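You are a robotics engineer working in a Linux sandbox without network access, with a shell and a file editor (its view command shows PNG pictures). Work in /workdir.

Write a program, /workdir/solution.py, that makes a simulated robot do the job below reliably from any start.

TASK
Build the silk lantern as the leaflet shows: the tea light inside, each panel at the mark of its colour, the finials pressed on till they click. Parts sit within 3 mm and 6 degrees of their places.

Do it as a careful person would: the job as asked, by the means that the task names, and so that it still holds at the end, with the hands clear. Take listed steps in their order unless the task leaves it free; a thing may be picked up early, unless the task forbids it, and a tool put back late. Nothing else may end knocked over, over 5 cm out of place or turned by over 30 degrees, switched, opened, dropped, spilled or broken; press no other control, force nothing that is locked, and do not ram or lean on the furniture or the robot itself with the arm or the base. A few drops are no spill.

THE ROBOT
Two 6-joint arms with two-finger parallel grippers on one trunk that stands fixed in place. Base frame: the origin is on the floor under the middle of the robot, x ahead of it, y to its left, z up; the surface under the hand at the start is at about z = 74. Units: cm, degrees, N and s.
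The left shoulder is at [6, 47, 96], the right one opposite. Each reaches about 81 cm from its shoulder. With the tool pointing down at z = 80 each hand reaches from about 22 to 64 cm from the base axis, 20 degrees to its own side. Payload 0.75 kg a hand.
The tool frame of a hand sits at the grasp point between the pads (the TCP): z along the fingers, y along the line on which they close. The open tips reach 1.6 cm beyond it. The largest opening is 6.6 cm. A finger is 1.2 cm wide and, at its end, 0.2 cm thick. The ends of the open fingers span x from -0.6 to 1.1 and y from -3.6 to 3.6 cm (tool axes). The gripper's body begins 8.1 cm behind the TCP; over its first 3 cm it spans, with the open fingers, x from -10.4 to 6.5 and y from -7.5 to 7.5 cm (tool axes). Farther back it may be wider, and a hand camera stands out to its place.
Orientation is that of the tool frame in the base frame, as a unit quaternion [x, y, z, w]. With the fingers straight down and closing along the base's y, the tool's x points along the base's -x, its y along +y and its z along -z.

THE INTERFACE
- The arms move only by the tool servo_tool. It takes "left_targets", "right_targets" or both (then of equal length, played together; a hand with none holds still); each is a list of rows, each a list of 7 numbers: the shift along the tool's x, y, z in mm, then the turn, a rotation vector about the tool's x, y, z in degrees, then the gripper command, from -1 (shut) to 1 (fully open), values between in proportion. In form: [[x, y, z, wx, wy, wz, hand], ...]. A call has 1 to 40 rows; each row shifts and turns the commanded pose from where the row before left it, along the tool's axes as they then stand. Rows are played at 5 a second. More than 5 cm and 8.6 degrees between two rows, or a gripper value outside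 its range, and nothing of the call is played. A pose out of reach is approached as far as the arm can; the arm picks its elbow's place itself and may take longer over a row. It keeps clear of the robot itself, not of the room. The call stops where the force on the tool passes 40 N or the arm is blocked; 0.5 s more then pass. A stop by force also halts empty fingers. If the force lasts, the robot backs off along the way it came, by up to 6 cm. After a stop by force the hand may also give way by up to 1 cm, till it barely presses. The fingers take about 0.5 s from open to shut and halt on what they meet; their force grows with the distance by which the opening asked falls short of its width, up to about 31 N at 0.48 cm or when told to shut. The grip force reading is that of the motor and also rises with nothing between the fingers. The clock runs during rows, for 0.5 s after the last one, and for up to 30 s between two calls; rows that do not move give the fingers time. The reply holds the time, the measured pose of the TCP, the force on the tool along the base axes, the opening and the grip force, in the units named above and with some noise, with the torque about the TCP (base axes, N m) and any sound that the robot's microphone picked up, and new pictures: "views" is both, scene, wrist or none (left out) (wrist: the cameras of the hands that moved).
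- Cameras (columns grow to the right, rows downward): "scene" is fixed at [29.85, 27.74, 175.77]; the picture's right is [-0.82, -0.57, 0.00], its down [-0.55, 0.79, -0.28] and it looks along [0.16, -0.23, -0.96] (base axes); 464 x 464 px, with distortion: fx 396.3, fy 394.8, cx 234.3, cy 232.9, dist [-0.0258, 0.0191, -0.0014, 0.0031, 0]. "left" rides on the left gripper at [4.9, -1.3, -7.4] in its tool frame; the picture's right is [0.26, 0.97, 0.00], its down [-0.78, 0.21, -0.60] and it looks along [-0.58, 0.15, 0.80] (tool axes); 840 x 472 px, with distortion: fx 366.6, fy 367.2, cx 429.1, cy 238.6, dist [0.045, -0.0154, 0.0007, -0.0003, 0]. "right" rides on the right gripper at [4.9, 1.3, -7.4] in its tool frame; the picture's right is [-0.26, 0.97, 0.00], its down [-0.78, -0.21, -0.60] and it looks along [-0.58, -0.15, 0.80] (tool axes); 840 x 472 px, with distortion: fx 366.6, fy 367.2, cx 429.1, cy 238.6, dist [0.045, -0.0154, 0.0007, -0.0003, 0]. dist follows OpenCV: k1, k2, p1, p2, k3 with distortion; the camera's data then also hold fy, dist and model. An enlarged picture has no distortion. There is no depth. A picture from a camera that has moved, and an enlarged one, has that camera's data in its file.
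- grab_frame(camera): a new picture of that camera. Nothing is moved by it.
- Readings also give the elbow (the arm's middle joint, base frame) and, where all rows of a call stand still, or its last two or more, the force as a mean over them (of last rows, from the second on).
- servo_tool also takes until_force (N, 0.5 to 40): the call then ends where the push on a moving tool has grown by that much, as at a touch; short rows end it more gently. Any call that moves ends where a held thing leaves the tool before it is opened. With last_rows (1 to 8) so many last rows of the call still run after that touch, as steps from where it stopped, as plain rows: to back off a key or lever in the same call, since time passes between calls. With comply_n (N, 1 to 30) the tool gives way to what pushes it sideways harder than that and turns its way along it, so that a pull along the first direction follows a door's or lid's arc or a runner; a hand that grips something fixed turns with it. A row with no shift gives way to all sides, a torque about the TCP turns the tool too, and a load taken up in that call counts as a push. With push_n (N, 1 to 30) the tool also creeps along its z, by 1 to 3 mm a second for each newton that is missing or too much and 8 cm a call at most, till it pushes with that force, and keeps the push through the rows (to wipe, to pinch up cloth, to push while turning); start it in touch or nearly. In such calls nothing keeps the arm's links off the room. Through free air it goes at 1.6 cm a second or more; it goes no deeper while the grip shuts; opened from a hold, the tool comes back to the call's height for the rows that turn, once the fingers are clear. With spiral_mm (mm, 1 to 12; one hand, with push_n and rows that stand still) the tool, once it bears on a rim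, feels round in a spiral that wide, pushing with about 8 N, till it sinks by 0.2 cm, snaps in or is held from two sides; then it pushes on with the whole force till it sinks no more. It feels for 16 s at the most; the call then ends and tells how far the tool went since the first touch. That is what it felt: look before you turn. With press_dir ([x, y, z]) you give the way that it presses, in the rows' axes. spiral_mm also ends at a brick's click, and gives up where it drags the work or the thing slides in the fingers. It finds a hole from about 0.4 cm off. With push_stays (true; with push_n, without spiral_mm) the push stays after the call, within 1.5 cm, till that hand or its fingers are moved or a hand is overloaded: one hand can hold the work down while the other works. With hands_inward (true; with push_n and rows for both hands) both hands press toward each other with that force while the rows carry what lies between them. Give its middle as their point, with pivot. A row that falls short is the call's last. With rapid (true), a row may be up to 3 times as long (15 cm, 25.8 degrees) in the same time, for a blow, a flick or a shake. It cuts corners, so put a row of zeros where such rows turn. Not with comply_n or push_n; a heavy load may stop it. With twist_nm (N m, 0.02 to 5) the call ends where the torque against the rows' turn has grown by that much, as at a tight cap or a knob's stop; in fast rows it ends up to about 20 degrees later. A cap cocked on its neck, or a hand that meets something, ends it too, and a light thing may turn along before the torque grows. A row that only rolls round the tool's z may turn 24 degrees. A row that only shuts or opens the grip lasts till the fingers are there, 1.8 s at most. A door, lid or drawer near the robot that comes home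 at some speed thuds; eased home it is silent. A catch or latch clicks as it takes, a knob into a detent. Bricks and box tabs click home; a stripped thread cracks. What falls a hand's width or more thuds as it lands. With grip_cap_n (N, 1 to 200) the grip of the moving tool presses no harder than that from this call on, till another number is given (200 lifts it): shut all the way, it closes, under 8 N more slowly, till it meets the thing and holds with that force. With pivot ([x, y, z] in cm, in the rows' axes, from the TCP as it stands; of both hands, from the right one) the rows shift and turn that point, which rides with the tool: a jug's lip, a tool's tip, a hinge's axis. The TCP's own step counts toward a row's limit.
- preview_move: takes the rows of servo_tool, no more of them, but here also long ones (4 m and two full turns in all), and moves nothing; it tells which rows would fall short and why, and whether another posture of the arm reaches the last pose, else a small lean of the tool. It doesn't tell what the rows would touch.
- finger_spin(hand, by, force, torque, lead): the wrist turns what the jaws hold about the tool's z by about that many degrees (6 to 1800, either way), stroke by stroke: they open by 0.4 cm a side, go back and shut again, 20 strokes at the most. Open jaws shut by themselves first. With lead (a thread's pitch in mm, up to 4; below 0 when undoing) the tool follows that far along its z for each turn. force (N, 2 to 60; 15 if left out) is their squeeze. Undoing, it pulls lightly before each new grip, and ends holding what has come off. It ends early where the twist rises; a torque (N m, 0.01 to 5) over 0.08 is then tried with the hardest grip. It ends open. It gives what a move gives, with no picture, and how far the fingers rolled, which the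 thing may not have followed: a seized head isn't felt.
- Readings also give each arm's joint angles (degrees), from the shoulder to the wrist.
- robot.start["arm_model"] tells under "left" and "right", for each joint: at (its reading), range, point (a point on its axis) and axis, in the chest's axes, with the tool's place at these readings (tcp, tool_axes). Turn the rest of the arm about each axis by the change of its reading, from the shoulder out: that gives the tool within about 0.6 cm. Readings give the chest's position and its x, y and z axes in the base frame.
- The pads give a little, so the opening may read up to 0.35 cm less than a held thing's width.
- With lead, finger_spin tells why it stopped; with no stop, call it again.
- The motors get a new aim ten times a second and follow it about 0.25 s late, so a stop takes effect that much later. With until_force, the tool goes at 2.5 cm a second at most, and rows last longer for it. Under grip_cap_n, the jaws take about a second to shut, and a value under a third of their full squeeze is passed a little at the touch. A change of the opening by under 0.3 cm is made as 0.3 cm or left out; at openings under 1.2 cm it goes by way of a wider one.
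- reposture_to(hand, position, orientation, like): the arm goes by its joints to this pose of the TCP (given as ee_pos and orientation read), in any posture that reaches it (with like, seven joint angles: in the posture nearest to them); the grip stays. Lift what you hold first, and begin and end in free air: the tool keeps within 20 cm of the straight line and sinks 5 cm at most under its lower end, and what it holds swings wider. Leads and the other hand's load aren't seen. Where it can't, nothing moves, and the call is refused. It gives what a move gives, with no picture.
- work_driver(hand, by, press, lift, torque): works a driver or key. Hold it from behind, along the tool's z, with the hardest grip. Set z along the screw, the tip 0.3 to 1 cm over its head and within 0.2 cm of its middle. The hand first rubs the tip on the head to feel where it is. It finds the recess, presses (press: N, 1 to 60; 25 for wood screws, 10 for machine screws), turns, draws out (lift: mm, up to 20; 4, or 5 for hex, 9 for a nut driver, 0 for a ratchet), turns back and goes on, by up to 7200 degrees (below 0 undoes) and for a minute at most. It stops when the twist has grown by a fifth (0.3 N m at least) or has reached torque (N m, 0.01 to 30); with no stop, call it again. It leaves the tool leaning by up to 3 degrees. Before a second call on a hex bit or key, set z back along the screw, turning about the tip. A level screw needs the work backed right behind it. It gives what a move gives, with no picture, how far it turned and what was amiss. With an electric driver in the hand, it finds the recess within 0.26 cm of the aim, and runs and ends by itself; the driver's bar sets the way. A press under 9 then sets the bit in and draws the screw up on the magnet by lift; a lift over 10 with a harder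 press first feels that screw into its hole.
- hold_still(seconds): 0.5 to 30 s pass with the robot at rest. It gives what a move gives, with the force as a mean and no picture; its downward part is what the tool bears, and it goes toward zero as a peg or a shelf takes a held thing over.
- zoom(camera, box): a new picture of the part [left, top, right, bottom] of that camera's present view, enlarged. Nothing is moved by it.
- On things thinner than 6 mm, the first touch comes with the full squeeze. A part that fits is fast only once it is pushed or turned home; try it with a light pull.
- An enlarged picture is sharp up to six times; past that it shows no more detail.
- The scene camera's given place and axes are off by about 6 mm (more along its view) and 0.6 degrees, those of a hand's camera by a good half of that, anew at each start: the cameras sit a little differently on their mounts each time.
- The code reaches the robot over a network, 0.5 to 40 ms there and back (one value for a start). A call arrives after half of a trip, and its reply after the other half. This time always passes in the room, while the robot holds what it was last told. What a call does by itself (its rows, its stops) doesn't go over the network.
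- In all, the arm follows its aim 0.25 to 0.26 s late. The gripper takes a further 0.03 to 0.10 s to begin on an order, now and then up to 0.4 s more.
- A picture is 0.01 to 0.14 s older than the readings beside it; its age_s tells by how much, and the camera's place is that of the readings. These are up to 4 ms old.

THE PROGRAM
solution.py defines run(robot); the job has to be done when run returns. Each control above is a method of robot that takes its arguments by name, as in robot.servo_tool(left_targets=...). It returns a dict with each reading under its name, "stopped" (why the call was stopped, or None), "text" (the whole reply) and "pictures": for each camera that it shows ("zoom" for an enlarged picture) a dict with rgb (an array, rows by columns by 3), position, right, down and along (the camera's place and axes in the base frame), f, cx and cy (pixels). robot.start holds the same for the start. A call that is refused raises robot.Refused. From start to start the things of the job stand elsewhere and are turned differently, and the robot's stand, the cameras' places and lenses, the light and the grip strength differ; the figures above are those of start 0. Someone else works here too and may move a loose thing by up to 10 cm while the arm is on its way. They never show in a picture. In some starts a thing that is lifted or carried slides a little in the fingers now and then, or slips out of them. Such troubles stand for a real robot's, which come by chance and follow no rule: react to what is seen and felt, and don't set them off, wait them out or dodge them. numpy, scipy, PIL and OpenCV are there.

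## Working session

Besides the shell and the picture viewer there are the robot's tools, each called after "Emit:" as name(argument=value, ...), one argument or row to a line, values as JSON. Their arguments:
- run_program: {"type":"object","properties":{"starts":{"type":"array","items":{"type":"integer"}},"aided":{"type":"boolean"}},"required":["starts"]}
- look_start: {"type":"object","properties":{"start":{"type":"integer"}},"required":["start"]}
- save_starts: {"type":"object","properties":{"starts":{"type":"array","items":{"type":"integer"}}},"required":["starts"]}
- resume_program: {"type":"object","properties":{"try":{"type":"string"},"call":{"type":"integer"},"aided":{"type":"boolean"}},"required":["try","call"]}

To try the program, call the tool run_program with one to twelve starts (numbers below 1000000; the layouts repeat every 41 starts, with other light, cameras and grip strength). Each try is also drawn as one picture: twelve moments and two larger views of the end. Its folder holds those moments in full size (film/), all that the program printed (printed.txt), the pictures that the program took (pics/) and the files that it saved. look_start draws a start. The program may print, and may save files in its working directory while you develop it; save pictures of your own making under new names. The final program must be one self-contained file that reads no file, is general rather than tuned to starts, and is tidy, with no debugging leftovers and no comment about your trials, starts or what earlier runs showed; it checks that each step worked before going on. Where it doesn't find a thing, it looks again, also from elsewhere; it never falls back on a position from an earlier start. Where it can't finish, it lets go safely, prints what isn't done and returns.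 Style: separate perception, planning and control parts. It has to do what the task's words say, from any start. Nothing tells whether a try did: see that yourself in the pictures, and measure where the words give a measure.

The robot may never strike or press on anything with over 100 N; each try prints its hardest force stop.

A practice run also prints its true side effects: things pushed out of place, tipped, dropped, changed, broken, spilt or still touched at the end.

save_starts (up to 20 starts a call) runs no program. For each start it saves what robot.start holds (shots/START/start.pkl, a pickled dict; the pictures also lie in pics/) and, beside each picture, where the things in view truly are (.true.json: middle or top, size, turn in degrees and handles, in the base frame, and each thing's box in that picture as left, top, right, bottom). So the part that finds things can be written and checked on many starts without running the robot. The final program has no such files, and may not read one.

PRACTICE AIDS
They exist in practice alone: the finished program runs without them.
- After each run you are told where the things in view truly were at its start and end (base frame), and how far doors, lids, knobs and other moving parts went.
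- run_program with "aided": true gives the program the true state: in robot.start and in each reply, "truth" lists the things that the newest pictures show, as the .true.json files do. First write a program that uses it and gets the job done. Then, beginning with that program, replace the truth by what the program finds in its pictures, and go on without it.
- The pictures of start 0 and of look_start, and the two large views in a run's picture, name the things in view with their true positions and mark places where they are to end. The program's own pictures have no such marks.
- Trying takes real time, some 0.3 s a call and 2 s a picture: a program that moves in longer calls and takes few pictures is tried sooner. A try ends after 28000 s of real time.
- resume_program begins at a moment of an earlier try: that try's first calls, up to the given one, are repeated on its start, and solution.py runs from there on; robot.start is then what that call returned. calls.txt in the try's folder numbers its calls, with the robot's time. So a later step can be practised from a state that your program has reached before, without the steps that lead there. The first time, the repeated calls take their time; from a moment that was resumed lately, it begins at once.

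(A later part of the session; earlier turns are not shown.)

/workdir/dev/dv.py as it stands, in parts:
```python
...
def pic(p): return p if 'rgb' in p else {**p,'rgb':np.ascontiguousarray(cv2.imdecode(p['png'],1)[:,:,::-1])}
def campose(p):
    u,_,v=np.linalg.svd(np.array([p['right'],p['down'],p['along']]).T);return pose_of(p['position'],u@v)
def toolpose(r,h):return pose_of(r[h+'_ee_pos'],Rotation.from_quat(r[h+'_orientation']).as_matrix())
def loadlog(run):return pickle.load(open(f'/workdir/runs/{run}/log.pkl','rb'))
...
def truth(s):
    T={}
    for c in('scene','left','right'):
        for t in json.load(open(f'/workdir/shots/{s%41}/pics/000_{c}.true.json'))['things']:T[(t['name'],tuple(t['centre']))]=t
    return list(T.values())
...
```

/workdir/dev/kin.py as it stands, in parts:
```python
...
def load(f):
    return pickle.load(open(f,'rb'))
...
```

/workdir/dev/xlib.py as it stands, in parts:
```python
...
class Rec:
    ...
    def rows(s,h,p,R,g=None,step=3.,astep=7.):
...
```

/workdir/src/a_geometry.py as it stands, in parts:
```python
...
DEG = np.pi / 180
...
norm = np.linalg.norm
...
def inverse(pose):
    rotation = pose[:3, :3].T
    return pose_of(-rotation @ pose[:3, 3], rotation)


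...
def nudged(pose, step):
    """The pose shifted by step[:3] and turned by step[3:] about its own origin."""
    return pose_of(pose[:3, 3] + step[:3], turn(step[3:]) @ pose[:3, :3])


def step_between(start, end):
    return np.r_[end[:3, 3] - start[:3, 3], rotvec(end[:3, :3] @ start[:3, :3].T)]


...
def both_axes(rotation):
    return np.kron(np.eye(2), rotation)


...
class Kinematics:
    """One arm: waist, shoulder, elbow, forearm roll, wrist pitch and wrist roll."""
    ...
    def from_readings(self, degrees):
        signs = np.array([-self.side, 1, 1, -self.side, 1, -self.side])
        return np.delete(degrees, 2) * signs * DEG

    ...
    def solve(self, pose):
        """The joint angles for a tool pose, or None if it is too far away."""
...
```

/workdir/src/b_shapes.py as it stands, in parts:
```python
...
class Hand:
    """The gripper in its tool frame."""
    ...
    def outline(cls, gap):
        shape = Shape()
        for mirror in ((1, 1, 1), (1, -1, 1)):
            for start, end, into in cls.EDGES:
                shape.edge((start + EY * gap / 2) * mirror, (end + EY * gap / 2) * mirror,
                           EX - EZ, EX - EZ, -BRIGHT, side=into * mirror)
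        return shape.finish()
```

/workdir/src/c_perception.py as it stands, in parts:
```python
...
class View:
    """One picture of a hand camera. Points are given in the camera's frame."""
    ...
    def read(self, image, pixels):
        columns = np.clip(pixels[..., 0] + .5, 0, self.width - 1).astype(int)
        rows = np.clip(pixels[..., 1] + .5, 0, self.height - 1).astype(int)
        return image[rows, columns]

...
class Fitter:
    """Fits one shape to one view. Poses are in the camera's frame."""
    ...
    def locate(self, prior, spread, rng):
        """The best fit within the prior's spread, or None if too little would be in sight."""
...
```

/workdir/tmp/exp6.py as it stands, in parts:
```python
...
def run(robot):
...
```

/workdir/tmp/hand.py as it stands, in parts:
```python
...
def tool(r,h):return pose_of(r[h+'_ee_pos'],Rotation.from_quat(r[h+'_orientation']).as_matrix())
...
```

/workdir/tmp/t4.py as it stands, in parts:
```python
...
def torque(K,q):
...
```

```bash
cd /workdir; cat > tmp/t5.py <<'EOF'
exec(open('dev/dv.py').read())
out=pickle.load(open('tmp/cal.pkl','rb'));rng=np.random.default_rng(0)
logs={2:loadlog('009_start2'),20:loadlog('009_start20')};U=np.r_[1,1,1,DEG,DEG,DEG]
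for s in(2,20):
  for h in('left','right'):
    K=Kinematics(h);items=[(k,o) for k,o in out.items() if k[:2]==(s,h) and o['fit'][3]>1400 and not(s==2 and h=='right' and k[2]<150)]
    d=logs[s][0][2];M=inverse(toolpose(d,h))@campose(d['pictures'][h])
    sig=np.r_[[2*DEG]*6,[.35]*3,[.35*DEG]*3,.05,.05,.4*DEG];x=np.zeros(15)
    def model(x,o):
        q=K.from_readings(o['q']);T=o['T']@inverse(K.tool(q))@K.tool(q+x[:6]);T=K.tool(q+x[:6])@inverse(K.tool(q))@o['T'];C=T@inverse(nudged(np.eye(4),x[6:12]))@M
        return inverse(C)@nudged(o['W'],np.r_[x[12:14],0,0,0,x[14]])
    for it in range(4):
        H=np.diag(1/sig**2);g=-x/sig**2;R=[]
        for k,o in items:
            P=model(x,o);r=step_between(P,o['fit'][0]);J=np.array([step_between(P,model(x+1e-5*e,o))/1e-5 for e in np.eye(15)]).T
            Wt=np.linalg.inv(np.linalg.inv(o['fit'][1])+np.diag(np.r_[[.01]*3,[.03*DEG]*3]**2));H+=J.T@Wt@J;g+=J.T@Wt@r;R.append(np.r_[r/U,r@Wt@r])
        x+=np.linalg.solve(H,g)
    R=np.array(R);sd=np.sqrt(np.diag(np.linalg.inv(H)))
    print(s,h,'dq',(x[:6]/DEG).round(2),'res',R[:,:6].std(0).round(3),'chi',np.median(R[:,6]).round(1),R[:,6].max().round(1),'base',x[12:]/U[[0,1,5]])
    print('   motion mount',(x[6:12]/U).round(2),'+-',(sd[6:12]/U).round(2))
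    for i in ([0]+list(range(4,9))+[11,12] if h=='left' else [0]+list(range(137,142))+[144,145]):
        d=logs[s][i][2];v=View(pic(d['pictures'][h]));prior=inverse(M);S=np.diag(np.r_[[.3]*3,[.35*DEG]*3]**2)
        fit=Fitter(v,Hand.outline(d[h+'_finger_gap'])).locate(prior,S,rng)
        st=step_between(np.eye(4),M@fit.pose);B=both_axes(M[:3,:3]);print('   fingers %.1f'%d[h+'_finger_gap'],(st/U).round(2),'+-',(np.sqrt(np.diag(B@np.linalg.inv(fit.information+np.linalg.inv(S))@B.T))/U).round(2),'%.2f'%fit.matched)
EOF
python3 tmp/t5.py
```

```text
2 left dq [-0.2  -0.08  0.21  0.57 -0.29  0.27] res [0.048 0.032 0.047 0.108 0.142 0.071] chi 16.6 153.0 base [-0.008  0.005  0.177]
   motion mount [ 0.33  0.04  0.17 -0.04 -0.07 -0.1 ] +- [0.   0.   0.01 0.01 0.01 0.34]
   fingers 6.6 [ 0.35  0.03  0.11 -0.04  0.08 -0.1 ] +- [0.01 0.01 0.01 0.15 0.13 0.09] 0.94
   fingers 6.6 [ 0.35  0.03  0.11 -0.07  0.08 -0.11] +- [0.   0.01 0.01 0.15 0.12 0.09] 0.98
   fingers 4.6 [ 0.36  0.02  0.08 -0.05  0.   -0.06] +- [0.01 0.   0.02 0.15 0.13 0.12] 0.98
   fingers 2.6 [ 0.36  0.02  0.08  0.02 -0.09  0.01] +- [0.01 0.01 0.03 0.17 0.13 0.17] 0.93
   fingers 1.3 [ 0.39  0.01  0.   -0.05 -0.14  0.01] +- [0.03 0.01 0.07 0.18 0.14 0.25] 0.88
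   fingers 0.0 [ 0.02  1.06 -0.1   0.54  0.18 -0.17] +- [0.09 0.05 0.2  0.15 0.2  0.31] 0.35
   fingers 6.6 [ 0.35  0.03  0.1  -0.08  0.09 -0.1 ] +- [0.   0.01 0.01 0.15 0.13 0.09] 0.94
   fingers 6.6 [ 0.35  0.03  0.1  -0.02  0.09 -0.06] +- [0.   0.01 0.01 0.15 0.12 0.09] 0.98
2 right dq [-0.01 -0.12  0.12  1.17 -1.3  -0.03] res [0.032 0.029 0.034 0.225 0.102 0.066] chi 18.1 464.4 base [0.134 0.219 0.435]
   motion mount [-0.76 -0.09  0.53  0.33 -0.21 -0.03] +- [0.01 0.01 0.02 0.01 0.01 0.34]
   fingers 6.6 [-0.7  -0.09  0.45  0.23 -0.21 -0.26] +- [0.01 0.01 0.01 0.17 0.15 0.14] 0.98
   fingers 6.6 [-0.7  -0.09  0.45  0.24 -0.23 -0.26] +- [0.01 0.01 0.01 0.17 0.14 0.14] 0.99
   fingers 4.6 [-0.68 -0.08  0.41  0.29 -0.3  -0.26] +- [0.01 0.01 0.02 0.17 0.15 0.17] 0.98
   fingers 2.6 [-0.68 -0.08  0.4   0.26 -0.39 -0.2 ] +- [0.02 0.01 0.04 0.18 0.17 0.25] 0.92
   fingers 1.3 [-0.6  -0.04  0.21  0.33 -0.42  0.06] +- [0.04 0.01 0.08 0.17 0.17 0.31] 0.88
   fingers 0.0 [-0.41 -0.19 -0.52  0.17 -0.33 -0.12] +- [0.1  0.03 0.19 0.14 0.2  0.28] 0.53
   fingers 6.6 [-0.7  -0.09  0.45  0.26 -0.23 -0.25] +- [0.01 0.01 0.01 0.17 0.14 0.14] 0.98
   fingers 6.6 [-0.7  -0.09  0.45  0.26 -0.21 -0.24] +- [0.01 0.01 0.01 0.17 0.14 0.14] 0.93
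20 left dq [-0.52  0.39 -0.8  -0.02 -1.13  4.21] res [0.023 0.03  0.062 0.136 0.081 0.059] chi 19.9 79.3 base [ 0.42  -0.453 -0.113]
   motion mount [ 0.48 -0.64 -0.36 -0.04  0.06 -0.18] +- [0.   0.   0.01 0.01 0.01 0.34]
   fingers 6.6 [ 0.5  -0.64 -0.33 -0.02  0.19  0.01] +- [0.   0.01 0.01 0.14 0.12 0.09] 0.98
   fingers 6.6 [ 0.5  -0.64 -0.32 -0.03  0.16  0.01] +- [0.   0.01 0.01 0.14 0.12 0.09] 0.99
   fingers 4.6 [ 0.5  -0.64 -0.33  0.    0.08  0.06] +- [0.01 0.   0.01 0.15 0.12 0.12] 0.98
   fingers 2.6 [ 0.51 -0.64 -0.34 -0.03 -0.    0.09] +- [0.01 0.   0.03 0.17 0.13 0.17] 0.95
   fingers 1.3 [ 0.52 -0.65 -0.38 -0.03 -0.07  0.09] +- [0.03 0.01 0.07 0.18 0.13 0.25] 0.87
   fingers 0.0 [ 0.41 -0.58 -0.26 -0.82 -0.37  0.35] +- [0.09 0.02 0.21 0.15 0.18 0.31] 0.50
   fingers 6.5 [ 0.5  -0.64 -0.32 -0.    0.15  0.02] +- [0.   0.01 0.01 0.14 0.12 0.09] 0.95
   fingers 6.5 [ 0.5  -0.64 -0.32  0.01  0.15  0.03] +- [0.   0.01 0.01 0.14 0.11 0.09] 0.93
20 right dq [ 1.32  0.24 -0.18 -3.35 -0.65  2.72] res [0.038 0.036 0.04  0.126 0.139 0.079] chi 16.2 56.6 base [-0.033 -0.06   0.85 ]
   motion mount [ 0.04  0.23 -0.06  0.19 -0.47  0.02] +- [0.   0.   0.01 0.01 0.01 0.34]
   fingers 6.6 [ 0.08  0.25 -0.12  0.19 -0.36 -0.3 ] +- [0.   0.01 0.01 0.15 0.13 0.11] 0.99
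   fingers 6.6 [ 0.08  0.25 -0.12  0.2  -0.37 -0.3 ] +- [0.   0.01 0.01 0.15 0.13 0.11] 0.98
   fingers 4.6 [ 0.08  0.25 -0.13  0.21 -0.4  -0.31] +- [0.01 0.01 0.02 0.16 0.13 0.14] 0.97
   fingers 2.6 [ 0.09  0.25 -0.13  0.28 -0.47 -0.3 ] +- [0.01 0.01 0.03 0.17 0.14 0.2 ] 0.94
   fingers 1.3 [ 0.11  0.26 -0.2   0.31 -0.54 -0.14] +- [0.03 0.01 0.07 0.18 0.15 0.27] 0.87
   fingers 0.0 [-0.11  0.06  0.   -0.15 -0.23  0.18] +- [0.09 0.02 0.2  0.15 0.19 0.31] 0.56
   fingers 6.6 [ 0.08  0.25 -0.12  0.21 -0.36 -0.27] +- [0.   0.01 0.01 0.15 0.13 0.11] 0.95
   fingers 6.6 [ 0.08  0.25 -0.12  0.19 -0.35 -0.3 ] +- [0.   0.01 0.01 0.15 0.13 0.11] 0.95
```

```bash
cd /workdir; cat tmp/exp4.py; echo ------; cat tmp/exp6.py; echo -----; cat tmp/an9.py; echo; cat tmp/hand.py | head -40
```

```text
DOWN=np.diag([-1.,1,-1])
def toolP(p,heading,tilt=0,az=None):
    az=heading if az is None else az
    return pose_of(p,turn(EZ*az)@turn(-EY*tilt)@turn(EZ*(heading-az))@DOWN)
class A:
    def __init__(s,r,h):
        s.r=r;s.h=h;s.k=Kinematics(h);s.read(r.start);s.cmd=s.pose.copy();s.u=s.k.solve(s.cmd);s.g=1.
    def read(s,rep):
        s.pose=pose_of(rep[s.h+'_ee_pos'],Rotation.from_quat(rep[s.h+'_orientation']).as_matrix());s.q=s.k.from_readings(rep[s.h+'_joint angles'])
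    def play(s,us,g=None,**kw):
        if g is not None:s.g=g
        rows=[]
        for u in us:
            P=s.k.tool(u);D=inverse(s.cmd)@P;rows.append([*map(float,D[:3,3]*10),*map(float,rotvec(D[:3,:3])/DEG),s.g]);s.cmd=P;s.u=u
        while rows:
            rep=s.r.servo_tool(**{s.h+'_targets':rows[:40]},**(kw if len(rows)<=40 else {}));rows=rows[40:]
        rep2=s.r.log[-1][2];rep2['u']=s.u.copy();s.read(rep)
        if rep['stopped']:print('STOP',rep['stopped'])
        return rep
    def line(s,u,u0=None):
        u0=s.u if u0 is None else u0
        for n in range(1,80):
            P=[s.k.tool(u0+(u-u0)*i/n) for i in range(n+1)];d=np.array([step_between(a,b) for a,b in zip(P,P[1:])])
            if norm(d[:,:3],axis=1).max()<4.5 and norm(d[:,3:],axis=1).max()<8.2*DEG:break
        return [u0+(u-u0)*i/n for i in range(1,n+1)]
    def go(s,P,**kw): return s.play(s.line(s.k.solve(P)),**kw)
def run(robot):
    r=Recorder(robot);rng=np.random.default_rng(1)
    try:
        arms={h:A(r,h) for h in('left','right')}
        T={t['name']:np.array(t['centre']) for t in robot.start['truth']};B=T['lantern base'].copy();B[2]=78
        park=lambda a:a.go(toolP([32,42*a.k.side,103],-20*DEG*a.k.side))
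        for a in arms.values():park(a)
        for h,a in arms.items():
            sd=a.k.side
            a.go(toolP([40,52*sd,90],0));
            for g in(1,.4,-.2,-.6,-1):a.play([a.u]*3,g=g,views='wrist')
            a.g=1.;park(a)
            n=0
            while n<26:
                tgt=B if n%3 else np.r_[T['red silk panel' if h=='left' else 'lantern top frame'][:2],77]
                p=np.r_[tgt[:2]+rng.uniform(-14,14,2),rng.uniform(92,101)]
                az=np.arctan2(*(p-a.k.shoulder)[1::-1]);P=toolP(p,az+rng.uniform(-165,165)*DEG,rng.uniform(0,25)*DEG,az+rng.uniform(-1,1))
                u=a.k.solve(P)
                if u is None or a.k.margin(u)<0 or p[0]>58 or p[0]<26:continue
                v=carry(inverse(P),tgt)-[4.9,-1.3*sd,-7.4];ang=np.arctan2(-v[0],v[2])/DEG
                if not(17<ang<36 and abs(v[1])<.2*v[2]):continue
                n+=1;a.play(a.line(u)+[u],views='wrist')
                if n%6==0:
                    d=np.array([1,0,0,1,0,1])*2*DEG if n%12 else np.array([0,-1,-1,0,1,0])*1.5*DEG
                    for sg in(1,-1):a.play([u+sg*d]*3+[u]*2,views='wrist')
            a.go(toolP([33,6*sd,97],-55*DEG*sd));u0=a.u.copy();r.log[-1][2]['mark']='steps'
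            for i in range(90):
                off=rng.choice([-1,1],6)*rng.uniform(.0,1,6)**2*DEG*1.2
                sg=np.where(np.abs(a.q-u0)>1.5*DEG,np.sign(u0-a.q),np.sign(off));off=np.abs(off)*sg
                lead=np.where(sg>0,[.2,.6,.6,.15,.3,.2],[-.2,-1.6,-.6,-.15,-.3,-.2])*DEG
                u=a.q+off+lead;a.play([u]*(1 if i%2 else 3))
            park(a)
        L,R=arms['left'],arms['right']
        for hd in(0,90,180-20,-90):
            R.go(toolP([34,-8,96],(hd-55)*DEG+(0 if hd else 0)));R.g=[1,-1,1,0][[0,90,160,-90].index(hd)]
            R.play([R.u]*3)
            L.go(toolP([30,17,100],-80*DEG,35*DEG),views='wrist')
        park(L)
    finally: r.save()
------

DOWN=np.diag([-1.,1,-1])
def toolP(p,heading,tilt=0,az=None):
    az=heading if az is None else az
    return pose_of(p,turn(EZ*az)@turn(-EY*tilt)@turn(EZ*(heading-az))@DOWN)
class A:
    def __init__(s,r,h):
        s.r=r;s.h=h;s.k=Kinematics(h);s.read(r.start);s.cmd=s.pose.copy();s.u=s.k.solve(s.cmd);s.g=1.
    def read(s,rep):
        s.pose=pose_of(rep[s.h+'_ee_pos'],Rotation.from_quat(rep[s.h+'_orientation']).as_matrix());s.q=s.k.from_readings(rep[s.h+'_joint angles'])
    def play(s,us,g=None,**kw):
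        if g is not None:s.g=g
        rows=[]
        for u in us:
            P=s.k.tool(u);D=inverse(s.cmd)@P;rows.append([*map(float,D[:3,3]*10),*map(float,rotvec(D[:3,:3])/DEG),s.g]);s.cmd=P;s.u=u
        while rows:
            rep=s.r.servo_tool(**{s.h+'_targets':rows[:40]},**(kw if len(rows)<=40 else {}));rows=rows[40:]
        rep2=s.r.log[-1][2];rep2['u']=s.u.copy();s.read(rep)
        if rep['stopped']:print('STOP',rep['stopped'])
        return rep
    def line(s,u,u0=None):
        u0=s.u if u0 is None else u0
        for n in range(1,80):
            P=[s.k.tool(u0+(u-u0)*i/n) for i in range(n+1)];d=np.array([step_between(a,b) for a,b in zip(P,P[1:])])
            if norm(d[:,:3],axis=1).max()<4.5 and norm(d[:,3:],axis=1).max()<8.2*DEG:break
        return [u0+(u-u0)*i/n for i in range(1,n+1)]
    def go(s,P,**kw): return s.play(s.line(s.k.solve(P)),**kw)

def run(robot):
    r=Recorder(robot);rng=np.random.default_rng(1)
    def mark(m): r.log[-1][2].setdefault('marks',[]).append(m)
    def repost(a,u):
        P=a.k.tool(u);sd=a.k.side;like=np.insert(u/DEG*[-sd,1,1,-sd,1,-sd],2,0)
        rep=r.reposture_to(hand=a.h,position=P[:3,3].tolist(),orientation=Rotation.from_matrix(P[:3,:3]).as_quat().tolist(),like=like.tolist())
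        a.cmd=P;a.u=u;a.read(rep);r.log[-1][2]['u']=u.copy();return rep
    try:
        arms={h:A(r,h) for h in('left','right')}
        arms['right'].go(toolP([32,-42,103],20*DEG));a=arms['left']
        a.go(toolP([33,6,97],-55*DEG));mid=np.array([0,-.5,0,0,0,0])*DEG;D=np.array([0,.35,0,0,0,0])*DEG
        u=a.q+mid;a.play([u]*3)
        mark('ab');d=np.array([.6,0,0,.7,.9,.8])*DEG
        for i in range(20):
            u1=u+d*(1 if i%2==0 else -1);a.play([u+(u1-u)*f for f in(.5,1,1)]);u=u1
        mark('ab1')
        for i in range(20):
            u1=u+d*(1 if i%2==0 else -1);a.play([u1]);u=u1
        mark('steps');u0=u.copy()
        for i in range(40):
            u=u0+rng.uniform(-1,1,6)*np.array([.5,0,0,.6,.9,.7])*DEG;rep=repost(a,u)
            if i<2:print(rep['text'])
        mark('ramp')
        for i in range(30):
            u=u+np.array([1,0,0,1,1,1])*.05*DEG*(1 if i<15 else -1);repost(a,u)
        mark('hold')
        for i in range(4):a.play([u]*2)
        mark('end')
        print(r.preview_move(left_targets=[[0,0,-400,0,0,0,1]])['text'])
    finally: r.save()
-----
import sys;sys.path.insert(0,'.')
exec(open('src/a_geometry.py').read());import pickle
np.set_printoptions(precision=3,suppress=True,linewidth=220)
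def fuse(k,r,h):
    q0=k.from_readings(r[h+'_joint angles']);P=pose_of(r[h+'_ee_pos'],Rotation.from_quat(r[h+'_orientation']).as_matrix())
    T,J=k.chain(q0);w=np.r_[[1/.005]*3,[1/(.04*DEG)]*3];A=np.vstack([J*w[:,None],np.eye(6)/(.03*DEG)]);b=np.r_[step_between(T,P)*w,np.zeros(6)]
    x=np.linalg.lstsq(A,b,rcond=None)[0];return q0+x,np.sum((A@x-b)**2)
ims=[]
for run in('009_start2','009_start20'):
  L=pickle.load(open(f'runs/{run}/log.pkl','rb'));marks=[i for i,l in enumerate(L) if 'mark' in l[2]]
  for h,m in zip(('left','right'),marks):
    k=Kinematics(h);F=[fuse(k,l[2],h) for l in L[m:m+91]];Y=np.array([f[0] for f in F])/DEG;U=np.array([l[2]['u'] for l in L[m:m+91]])/DEG
    print('chi2',np.mean([f[1] for f in F]));row=[]
    for j in range(6):
        im=np.full((280,280,3),255,np.uint8);a=U[1:,j]-Y[:-1,j];d=np.diff(Y[:,j]);e=U[1:,j]-Y[1:,j]
        X=lambda v:int(140+v*100);c=[0,-.5,0,0,0,0][j];sc=[250,80,120,250,200,250][j];Yp=lambda v:int(140-(v-c)*sc)
        for v in np.arange(-2,2,.1):cv2.line(im,(0,Yp(v)),(280,Yp(v)),(235,235,235) if abs(v*2-round(v*2))>.01 else (180,180,180))
        cv2.line(im,(140,0),(140,280),(150,150,150));cv2.line(im,(0,Yp(0)),(280,Yp(0)),(0,0,0))
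        for i in range(90):cv2.circle(im,(X(d[i]),Yp(e[i])),2,(0,0,255) if i%2 else (255,0,0),-1)
        cv2.rectangle(im,(0,0),(279,279),(0,0,0));row.append(im)
        s=[(d>.25)&(np.arange(90)%2==p) for p in(0,1)]+[(d<-.25)&(np.arange(90)%2==p) for p in(0,1)]
        print(run,h,j,' '.join('%.2f+-%.3f'%(e[x].mean(),e[x].std()) for x in s))
    ims.append(np.hstack(row))
cv2.imwrite('tmp/a.png',np.vstack(ims))

exec(open('src/a_geometry.py').read());import pickle
from scipy.optimize import least_squares
np.set_printoptions(precision=3,suppress=True,linewidth=220)
L=pickle.load(open('runs/009_start20/log.pkl','rb'))
def cam(p):return pose_of(p['position'],np.array([p['right'],p['down'],p['along']]).T)
def tool(r,h):return pose_of(r[h+'_ee_pos'],Rotation.from_quat(r[h+'_orientation']).as_matrix())
for h in('left','right'):
    M=[inverse(tool(r,h))@cam(r['pictures'][h]) for n,k,r in L if h in r['pictures']];M=np.mean(M,0);print(h,M[:3],rotvec(M[:3,:3]))
p=L[137][2]['pictures']['right'];K=np.array([[p['f'],0,p['cx']],[0,p['fy'],p['cy']],[0,0,1]])
def ray(uv):
    x=cv2.undistortPoints(np.array([[uv]],float),K,np.array(p['dist']))[0,0];v=M[:3,:3]@np.r_[x,1];return v/norm(v)
def tri(obs):
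    A=[];b=[]
    for g,s,uv in obs:
        v=ray(uv);Q=np.eye(3)-np.outer(v,v);A.append(Q@np.diag([1,1,1]));b.append(Q@(M[:3,3]-[0,s*g/2,0]))
    x=np.linalg.lstsq(np.vstack(A),np.concatenate(b),rcond=None);return x[0],x[1]
def line(obs):
    A=[];b=[]
    for g,s,a,c in obs:
        n=np.cross(ray(a),ray(c));n/=norm(n);A.append(n);b.append(n@(M[:3,3]-[0,s*g/2,0]))
    A=np.array(A);b=np.array(b);return [np.r_[np.linalg.lstsq(A[:,:2],b-A[:,2]*z,rcond=None)[0],z] for z in(1.6,0,-3,-6)]
print('A-',tri([(6.59,-1,(315,192)),(2.59,-1,(385,174)),(1.29,-1,(407,168))]));print('A+',tri([(6.59,1,(562,127)),(2.59,1,(481,149)),(1.29,1,(456,155))]))
print('B-',tri([(6.59,-1,(330,220)),(2.59,-1,(396,205)),(1.29,-1,(418,199))]));print('B+',tri([(6.59,1,(563,164)),(2.59,1,(487,184))]))
print('in-',line([(6.59,-1,(330,220),(283,470)),(2.59,-1,(396,205),(378,470)),(1.29,-1,(418,199),(412,470))]))
print('in+',line([(6.59,1,(563,164),(741,470)),(2.59,1,(487,184),(599,470))]))
print('out-',line([(6.59,-1,(311,192),(60,332)),(2.59,-1,(381,174),(175,312)),(1.29,-1,(403,168),(215,297)),(0,-1,(427,163),(258,287))]))
print('out+',line([(6.59,1,(567,127),(838,141)),(2.59,1,(486,148),(722,190)),(1.29,1,(461,154),(660,204)),(0,1,(436,161),(592,216))]))
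print('knee-',tri([(6.59,-1,(143,326)),(2.59,-1,(277,296)),(1.29,-1,(325,286)),(0,-1,(378,277))]))
# rectify the side views onto planes of the tool
out=[]
for i,ax in((271,1),(274,0),(277,1),(280,0)):
    r=L[i][2];q=r['pictures']['left'];T=inverse(cam(q))@tool(r,'right');zs=np.arange(4,-20,-.05);ws=np.arange(-12,9,.05)
    X=np.zeros((len(zs),len(ws),3));X[...,2]=zs[:,None];X[...,ax]=ws[None];Y=carry(T,X);uv=(Y[...,:2]/Y[...,2:]*q['f']+[q['cx'],q['cy']]).astype('f4')
    im=cv2.remap(cv2.imdecode(q['png'],1),uv[...,0],uv[...,1],cv2.INTER_CUBIC);im=((im/255.)**.5*255).astype(np.uint8);im[::40,::4]=(0,0,255);im[::4,::40]=(0,0,255);im[80]=255;im[:,240]=255;out.append(im);print(inverse(T)[:3,3])
cv2.imwrite('tmp/a.png',np.hstack(out))
```

```bash
cd /workdir; cat > tmp/t6.py <<'EOF'
exec(open('dev/dv.py').read())
for s in range(41):
    T=truth(s);g=lambda n:[t for t in T if n in t['name']]
    f=lambda t:'(%4.1f,%5.1f,%4.0f)'%(*t['centre'][:2],t['yaw'])
    dl=lambda t:norm(np.array(t['centre'][:2])-[6,47]);dr=lambda t:norm(np.array(t['centre'][:2])-[6,-47])
    b=g('lantern base')[0]
    print('%2d'%s,'base',f(b),'L%.0f R%.0f'%(dl(b),dr(b)),'board',[f(t) for t in g('post board')],'rack',[f(t) for t in g('panel board')],'posts',sorted(round(dr(t)) for t in g('grooved')),'pan',sorted(round(dl(t)) for t in g('silk')),'fin',sorted((round(dr(t))) for t in g('finial')),[t['tilt'] for t in g('finial') if t['tilt']],'light',[(f(t),t['tilt']) for t in g('light')])
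print(set(t['name'] for s in range(41) for t in truth(s)))
EOF
python3 tmp/t6.py | tr -d "'"
```

```text
 0 base (47.6, -0.8,-178) L63 R62 board [(45.9,-25.3, -92)] rack [] posts [50, 53, 56, 59] pan [41, 45, 50, 55] fin [48, 50, 53, 56] [90] light [((30.7, 17.6,  99), 18)]
 1 base (46.9,  1.7,-154) L61 R64 board [] rack [(45.0, 22.5, -90)] posts [48, 51, 55, 57] pan [41, 46, 51, 56] fin [47, 48, 52, 55] [90] light [((29.7, 29.4, 164), 19)]
 2 base (46.8,  5.8,  14) L58 R67 board [(42.9,-18.9, -89)] rack [(46.1, 25.7, -83)] posts [51, 55, 56, 60] pan [41, 45, 50, 55] fin [48, 52, 56] [] light [((32.4, 24.2,-149), 0)]
 3 base (33.4, 12.6,  87) L44 R66 board [] rack [(41.9, 33.2, -82)] posts [51, 55, 56, 60] pan [34, 38, 43, 48] fin [46, 48, 49, 52] [] light [((29.8, 25.3,   8), 0)]
 4 base (50.4, -2.0,  92) L66 R63 board [] rack [(46.4, 20.1,-100)] posts [45, 48, 51, 54] pan [43, 48, 53, 59] fin [43, 44, 49, 50] [] light [((35.0, 16.5,-141), 0)]
 5 base (44.1, 13.0,  78) L51 R71 board [(41.9,-10.7, -89)] rack [] posts [55, 60, 60, 64] pan [32, 37, 42, 48] fin [48, 49, 52, 56] [] light [((30.8, 24.5,  82), 22)]
 6 base (45.2,  5.6,-119) L57 R66 board [] rack [(45.4, 26.7, -90)] posts [52, 55, 57, 61] pan [39, 44, 49, 54] fin [44, 47, 53, 57] [125] light [((30.5, 22.9,-156), 24)]
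 7 base (44.9,  0.0, 170) L61 R61 board [] rack [(51.6, 21.0, -96)] posts [53, 55, 59, 61] pan [47, 52, 57, 63] fin [49, 51, 55, 56] [] light [((37.2, 27.3,  80), 25)]
 8 base (49.1, -1.8,-132) L65 R62 board [(43.2,-25.9, -90)] rack [] posts [47, 51, 53, 56] pan [45, 49, 53, 58] fin [43, 45, 49, 51] [] light [((32.1, 23.7,  98), 0)]
 9 base (49.9,  5.9,-115) L60 R69 board [] rack [(50.0, 26.1, -91)] posts [56, 59, 62, 65] pan [44, 49, 54, 59] fin [55, 58, 60] [88] light [((36.4, 24.8, 162), 0)]
10 base (53.6,  4.0,  -8) L64 R70 board [] rack [(46.0, 25.2, -83)] posts [51, 54, 57, 60] pan [41, 45, 50, 55] fin [50, 51, 55, 55] [] light [((30.7, 24.8,  79), 20)]
11 base (52.4,  1.5, 130) L65 R67 board [(47.5,-24.9, -90)] rack [] posts [52, 55, 58, 60] pan [40, 45, 50, 56] fin [46, 47, 55, 55] [] light [((36.0, 17.3, 143), 19)]
12 base (50.0, -2.4, -85) L66 R63 board [] rack [(50.4, 16.2, -92)] posts [52, 55, 58, 61] pan [49, 54, 59, 63] fin [47, 50, 56, 56] [] light [((37.1, 23.6, -63), 0)]
13 base (38.9,  9.3,  28) L50 R65 board [(42.7,-17.9, -87)] rack [] posts [51, 55, 57, 60] pan [37, 42, 48, 53] fin [47, 49, 54, 55] [] light [((35.7, 35.6, -99), 0)]
14 base (48.3,  1.2,  -4) L62 R64 board [(50.1,-24.5, -93)] rack [] posts [54, 57, 60, 63] pan [48, 52, 56, 61] fin [52, 52, 56, 58] [] light [((36.7, 17.1, -52), 0)]
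15 base (46.9,  0.9,  23) L62 R63 board [(45.3,-24.7, -87)] rack [] posts [50, 53, 56, 58] pan [42, 47, 52, 56] fin [46, 50, 53, 54] [90, 90] light [((35.6, 28.3, 172), 0)]
16 base (47.7,  7.3,-144) L58 R68 board [] rack [(45.0, 27.5, -90)] posts [51, 55, 57, 60] pan [39, 44, 48, 54] fin [46, 49, 53, 54] [] light [((38.0, 36.5,   8), 16)]
17 base (45.1,  0.0, 106) L61 R61 board [] rack [(45.6, 21.6,-105)] posts [47, 51, 53, 56] pan [42, 47, 52, 57] fin [47, 48, 49, 52] [] light [((31.4, 18.9, -40), 0)]
18 base (49.9, -0.2,  15) L64 R64 board [(42.7,-23.9, -85)] rack [(46.5, 23.2,-100)] posts [48, 51, 54, 57] pan [42, 47, 52, 57] fin [39, 48, 54] [] light [((37.7, 31.3, -58), 0)]
19 base (51.7,  3.3, -63) L63 R68 board [(44.9,-22.1, -91)] rack [] posts [51, 54, 56, 60] pan [41, 45, 49, 54] fin [44, 50, 53, 54] [] light [((35.0, 25.1,  96), 0)]
20 base (46.8,  2.7,  31) L60 R64 board [] rack [(46.3, 25.3, -81)] posts [50, 54, 56, 59] pan [41, 46, 50, 55] fin [44, 48, 49, 50] [] light [((34.8, 20.2, 138), 0)]
21 base (40.4,  4.5,-176) L55 R62 board [(43.3,-17.6, -87)] rack [(46.5, 31.7, -88)] posts [52, 56, 58, 61] pan [38, 43, 48, 54] fin [46, 50, 53, 56] [] light []
22 base (44.1, 11.6, 103) L52 R70 board [] rack [(46.8, 35.3, -84)] posts [55, 59, 61, 64] pan [37, 42, 48, 53] fin [47, 52, 53, 57] [] light [((34.8, 27.3,-136), 0)]
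23 base (42.9,  5.6, -20) L55 R64 board [] rack [(51.0, 26.9, -95)] posts [55, 59, 60, 64] pan [44, 49, 54, 60] fin [] [] light [((38.6, 30.8,  -1), 0)]
24 base (54.5,  9.4,-137) L61 R74 board [] rack [(50.6, 32.6,-107)] posts [59, 62, 64, 67] pan [41, 47, 52, 58] fin [52, 56, 60, 63] [90, 90] light [((35.0, 32.8, 114), 25)]
25 base (48.4, 12.1,  97) L55 R73 board [(41.3,-11.4, -96)] rack [] posts [54, 59, 59, 63] pan [33, 38, 43, 48] fin [47, 50, 52, 55] [] light [((28.4, 33.6,-125), 0)]
26 base (38.3,  1.7, 103) L56 R58 board [(40.2,-25.2, -95)] rack [] posts [45, 49, 50, 54] pan [39, 43, 47, 51] fin [40, 42, 47, 48] [] light [((29.3, 15.9,  26), 0)]
27 base (54.3, 10.8, -77) L60 R75 board [] rack [(51.5, 33.1, -78)] posts [59, 63, 64, 68] pan [43, 47, 52, 57] fin [53, 55, 58, 60] [] light [((34.7, 36.9,  99), 15)]
28 base (41.3,  1.6, 132) L58 R60 board [(41.7,-24.5, -89)] rack [] posts [47, 50, 53, 55] pan [38, 43, 47, 52] fin [42, 45, 49, 49] [] light [((27.9, 23.6,-123), 0)]
29 base (47.0,  9.4,-119) L56 R70 board [(40.0,-15.5, -90)] rack [] posts [51, 55, 56, 60] pan [34, 39, 44, 49] fin [38, 47, 48, 49] [90] light [((27.7, 39.5, 167), 18)]
30 base (45.3, -1.3, 123) L62 R60 board [] rack [(46.5, 19.5, -96)] posts [49, 52, 55, 58] pan [44, 49, 54, 59] fin [46, 49, 55, 56] [] light [((31.8, 36.3, -91), 0)]
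31 base (47.5, 11.3,  92) L55 R72 board [] rack [(46.9, 32.9, -79)] posts [56, 60, 61, 65] pan [39, 43, 48, 53] fin [46, 53, 53, 57] [] light [((33.5, 31.9, -20), 0)]
32 base (37.9,  9.9,  83) L49 R65 board [] rack [(46.2, 29.7, -83)] posts [53, 57, 59, 62] pan [39, 44, 48, 53] fin [49, 51, 56, 56] [] light [((34.1, 25.2,   5), 0)]
33 base (48.1, -3.1, -73) L65 R61 board [] rack [(51.2, 17.1, -98)] posts [51, 54, 57, 60] pan [49, 54, 59, 64] fin [40, 50, 56, 56] [90] light [((38.6, 15.8,-152), 0)]
34 base (44.1,  1.9,-174) L59 R62 board [] rack [(51.4, 25.9,-100)] posts [53, 55, 59, 61] pan [45, 50, 55, 61] fin [50, 51, 56, 57] [] light [((35.2, 20.7,-127), 20)]
35 base (43.6, -1.9,-168) L62 R59 board [(41.1,-28.8, -96)] rack [] posts [44, 48, 50, 53] pan [40, 44, 48, 53] fin [40, 43, 47, 48] [] light [((29.2, 24.0,-120), 0)]
36 base (44.1, 11.5,   4) L52 R70 board [] rack [(50.4, 30.5, -83)] posts [61, 65, 66, 70] pan [42, 47, 52, 57] fin [52, 58, 61, 63] [] light [((40.2, 31.3, 106), 0)]
37 base (57.1, -4.3,-117) L72 R67 board [(52.6,-28.8, -91)] rack [] posts [55, 57, 61, 63] pan [53, 58, 63, 69] fin [53, 56, 59, 64] [] light [((45.3, 23.3, -11), 0)]
38 base (54.2, 13.0,  -1) L59 R77 board [] rack [(51.7, 32.5, -91)] posts [59, 64, 64, 68] pan [43, 48, 53, 58] fin [54, 56, 61, 62] [] light [((42.6, 39.0, 102), 0)]
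39 base (57.3, 10.7,  84) L63 R77 board [] rack [(51.0, 29.8, -85)] posts [57, 61, 62, 65] pan [43, 48, 53, 58] fin [49, 53, 59, 63] [] light [((36.8, 34.2,  85), 0)]
40 base (55.5, -3.2,  -2) L71 R66 board [] rack [(50.9, 20.0, -76)] posts [52, 55, 57, 60] pan [49, 52, 56, 61] fin [49, 50, 55, 56] [] light [((35.8, 17.9,  -3), 20)]
{red silk panel, lantern top frame, yellow silk panel, lantern base, battery tea light, grooved post, blue silk panel, panel board, post board, gold finial, black silk panel}
```

```bash
cd /workdir; cat > tmp/t7.py <<'EOF'
exec(open('dev/dv.py').read())
exec(open('tmp/t4.py').read().split('for s in(2,20)')[0].split("logs={")[1].split('\n',1)[1])
for run in('009_start2','009_start20'):
    L=loadlog(run)
    for h,r in(('left',range(9,135)),('right',range(142,268))):
        K=Kinematics(h);rows=[]
        for i in r:
            if h+'_targets' not in L[i][1] or 'u' not in L[i][2]:continue
            q=K.from_readings(L[i][2][h+'_joint angles']);p=K.from_readings(L[i-1][2][h+'_joint angles'])
            rows.append((q-p,L[i][2]['u']-q,torque(K,q),len(L[i][1][h+'_targets'])))
        d,e,tau=(np.array([x[k] for x in rows]) for k in range(3))
        for j in range(6):
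            o=''
            for sg in(1,-1):
                for lo,hi in((.3,2),(2,400)):
                    m=(sg*d[:,j]/DEG>lo)&(sg*d[:,j]/DEG<hi)
                    if m.sum()<4:o+=' '*32;continue
                    if hi>2 and j in(1,2,4):
                        A=np.c_[np.ones(m.sum()),tau[m,j]-tau[-1,j]];x=np.linalg.lstsq(A,e[m,j]/DEG,rcond=None)[0];o+='| %+d big %5.2f %+.3f*t sd %.2f n%d '%(sg,*x,(e[m,j]/DEG-A@x).std(),m.sum())
                    else:o+='| %+d %s %5.2f sd %.2f n%d '%(sg,'big' if hi>2 else 'sml',e[m,j].mean()/DEG,e[m,j].std()/DEG,m.sum())
            print(run[4:],h,j,'t %.1f..%.1f'%(tau[:,j].min(),tau[:,j].max()),o)
L=loadlog('006_start0')
for n,k,r in L:
    if n=='grab_frame':print(k,{a:b for a,b in r.items() if a!='pictures'},{a:b for a,b in list(r['pictures'].values())[0].items() if a!='png'});break
print([ (n) for n,k,r in L][:12])
EOF
python3 tmp/t7.py
```

```text
start2 left 0 t 0.0..0.0 | +1 sml  0.29 sd 0.15 n27 | +1 big  0.25 sd 0.16 n11 | -1 sml  0.06 sd 0.14 n25 | -1 big -0.22 sd 0.49 n15 
start2 left 1 t 3.4..9.6 | +1 sml  0.10 sd 0.55 n16 | +1 big  0.18 -0.156*t sd 0.27 n14 | -1 sml -1.96 sd 0.18 n9 | -1 big -2.19 -0.307*t sd 0.25 n12 
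start2 left 2 t 3.7..4.3 | +1 sml  0.48 sd 0.40 n21 | +1 big  0.89 +2.079*t sd 0.42 n12 | -1 sml -0.03 sd 0.60 n17 | -1 big  0.12 +0.470*t sd 0.44 n16 
start2 left 3 t -0.2..0.2 | +1 sml -0.22 sd 0.11 n13 | +1 big  0.06 sd 0.18 n12 | -1 sml -0.41 sd 0.27 n19 | -1 big -0.30 sd 0.13 n10 
start2 left 4 t -0.1..0.3 | +1 sml -0.29 sd 0.33 n18 | +1 big  0.09 -2.290*t sd 0.27 n12 | -1 sml -0.42 sd 0.34 n22 | -1 big -0.16 -2.532*t sd 0.27 n14 
start2 left 5 t -0.0..0.0 | +1 sml  0.09 sd 0.42 n24 | +1 big  0.12 sd 0.33 n12 | -1 sml -0.10 sd 0.16 n28 | -1 big -0.32 sd 0.26 n15 
start2 right 0 t 0.0..0.0 | +1 sml  0.15 sd 0.12 n24 | +1 big  0.25 sd 0.32 n14 | -1 sml -0.06 sd 0.18 n27 | -1 big -0.06 sd 0.16 n11 
start2 right 1 t 3.3..9.8 | +1 sml  0.11 sd 0.54 n20 | +1 big  0.12 -0.159*t sd 0.27 n12 | -1 sml -1.68 sd 0.34 n26 | -1 big -2.05 -0.332*t sd 0.28 n14 
start2 right 2 t 3.7..4.4 | +1 sml  0.45 sd 0.38 n27 | +1 big  0.69 +1.279*t sd 0.54 n15 | -1 sml  0.21 sd 0.60 n25 | -1 big  0.69 -1.136*t sd 0.65 n13 
start2 right 3 t -0.2..0.2 | +1 sml -0.01 sd 0.17 n31 | +1 big -0.13 sd 0.26 n11 | -1 sml -0.15 sd 0.18 n29 | -1 big -0.21 sd 0.17 n12 
start2 right 4 t -0.1..0.3 | +1 sml -0.15 sd 0.40 n27 | +1 big -0.05 -1.511*t sd 0.43 n13 | -1 sml -0.31 sd 0.18 n22 | -1 big -0.34 -0.083*t sd 0.28 n12 
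start2 right 5 t -0.0..0.0 | +1 sml  0.18 sd 0.16 n28 | +1 big  0.37 sd 0.24 n14 | -1 sml -0.05 sd 0.27 n30 | -1 big -0.04 sd 0.28 n13 
start20 left 0 t 0.0..0.0 | +1 sml  0.07 sd 0.16 n32 | +1 big  0.05 sd 0.38 n7 | -1 sml -0.17 sd 0.14 n37 | -1 big -0.27 sd 0.23 n16 
start20 left 1 t 3.5..10.0 | +1 sml  0.40 sd 0.66 n15 | +1 big  0.46 +0.044*t sd 0.19 n13 | -1 sml -1.53 sd 0.31 n21 | -1 big -1.52 -0.017*t sd 0.30 n13 
start20 left 2 t 3.7..4.3 | +1 sml  0.21 sd 0.42 n33 | +1 big  0.20 -1.115*t sd 0.43 n15 | -1 sml -0.19 sd 0.43 n33 | -1 big -0.12 +0.454*t sd 0.51 n15 
start20 left 3 t -0.2..0.2 | +1 sml -0.07 sd 0.23 n25 | +1 big  0.16 sd 0.24 n11 | -1 sml -0.21 sd 0.25 n27 | -1 big  0.12 sd 0.30 n11 
start20 left 4 t -0.0..0.3 | +1 sml -0.03 sd 0.38 n27 | +1 big  0.11 -0.679*t sd 0.22 n14 | -1 sml -0.13 sd 0.27 n25 | -1 big -0.26 -0.178*t sd 0.16 n13 
start20 left 5 t -0.0..0.0 | +1 sml -0.13 sd 0.23 n25 | +1 big  0.03 sd 0.35 n15 | -1 sml -0.32 sd 0.21 n26 | -1 big -0.48 sd 0.27 n12 
start20 right 0 t 0.0..0.0 | +1 sml -0.02 sd 0.11 n29 | +1 big -0.02 sd 0.16 n13 | -1 sml -0.37 sd 0.11 n29 | -1 big -0.36 sd 0.11 n12 
start20 right 1 t 3.3..10.0 | +1 sml -1.16 sd 0.79 n4 | +1 big -0.72 -0.149*t sd 0.33 n10                                 | -1 big -3.00 -0.322*t sd 0.28 n15 
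start20 right 2 t 3.7..4.3 | +1 sml  0.26 sd 0.61 n33 | +1 big  0.50 +0.413*t sd 0.29 n16 | -1 sml -0.34 sd 0.29 n33 | -1 big  0.40 -3.006*t sd 0.61 n11 
start20 right 3 t -0.2..0.3 | +1 sml  0.83 sd 0.13 n12 | +1 big  1.16 sd 0.15 n11 | -1 sml  0.71 sd 0.16 n44 | -1 big  0.82 sd 0.19 n10 
start20 right 4 t -0.1..0.3 | +1 sml -0.13 sd 0.28 n24 | +1 big  0.03 -1.805*t sd 0.38 n16 | -1 sml -0.35 sd 0.32 n29 | -1 big -0.34 +1.147*t sd 0.28 n9 
start20 right 5 t -0.0..0.0 | +1 sml -0.08 sd 0.17 n23 | +1 big -0.09 sd 0.29 n16 | -1 sml -0.34 sd 0.16 n21 | -1 big -0.50 sd 0.26 n11 
['start', 'servo_tool', 'servo_tool', 'zoom', 'zoom', 'zoom', 'zoom', 'servo_tool', 'zoom', 'zoom', 'zoom', 'servo_tool']
```

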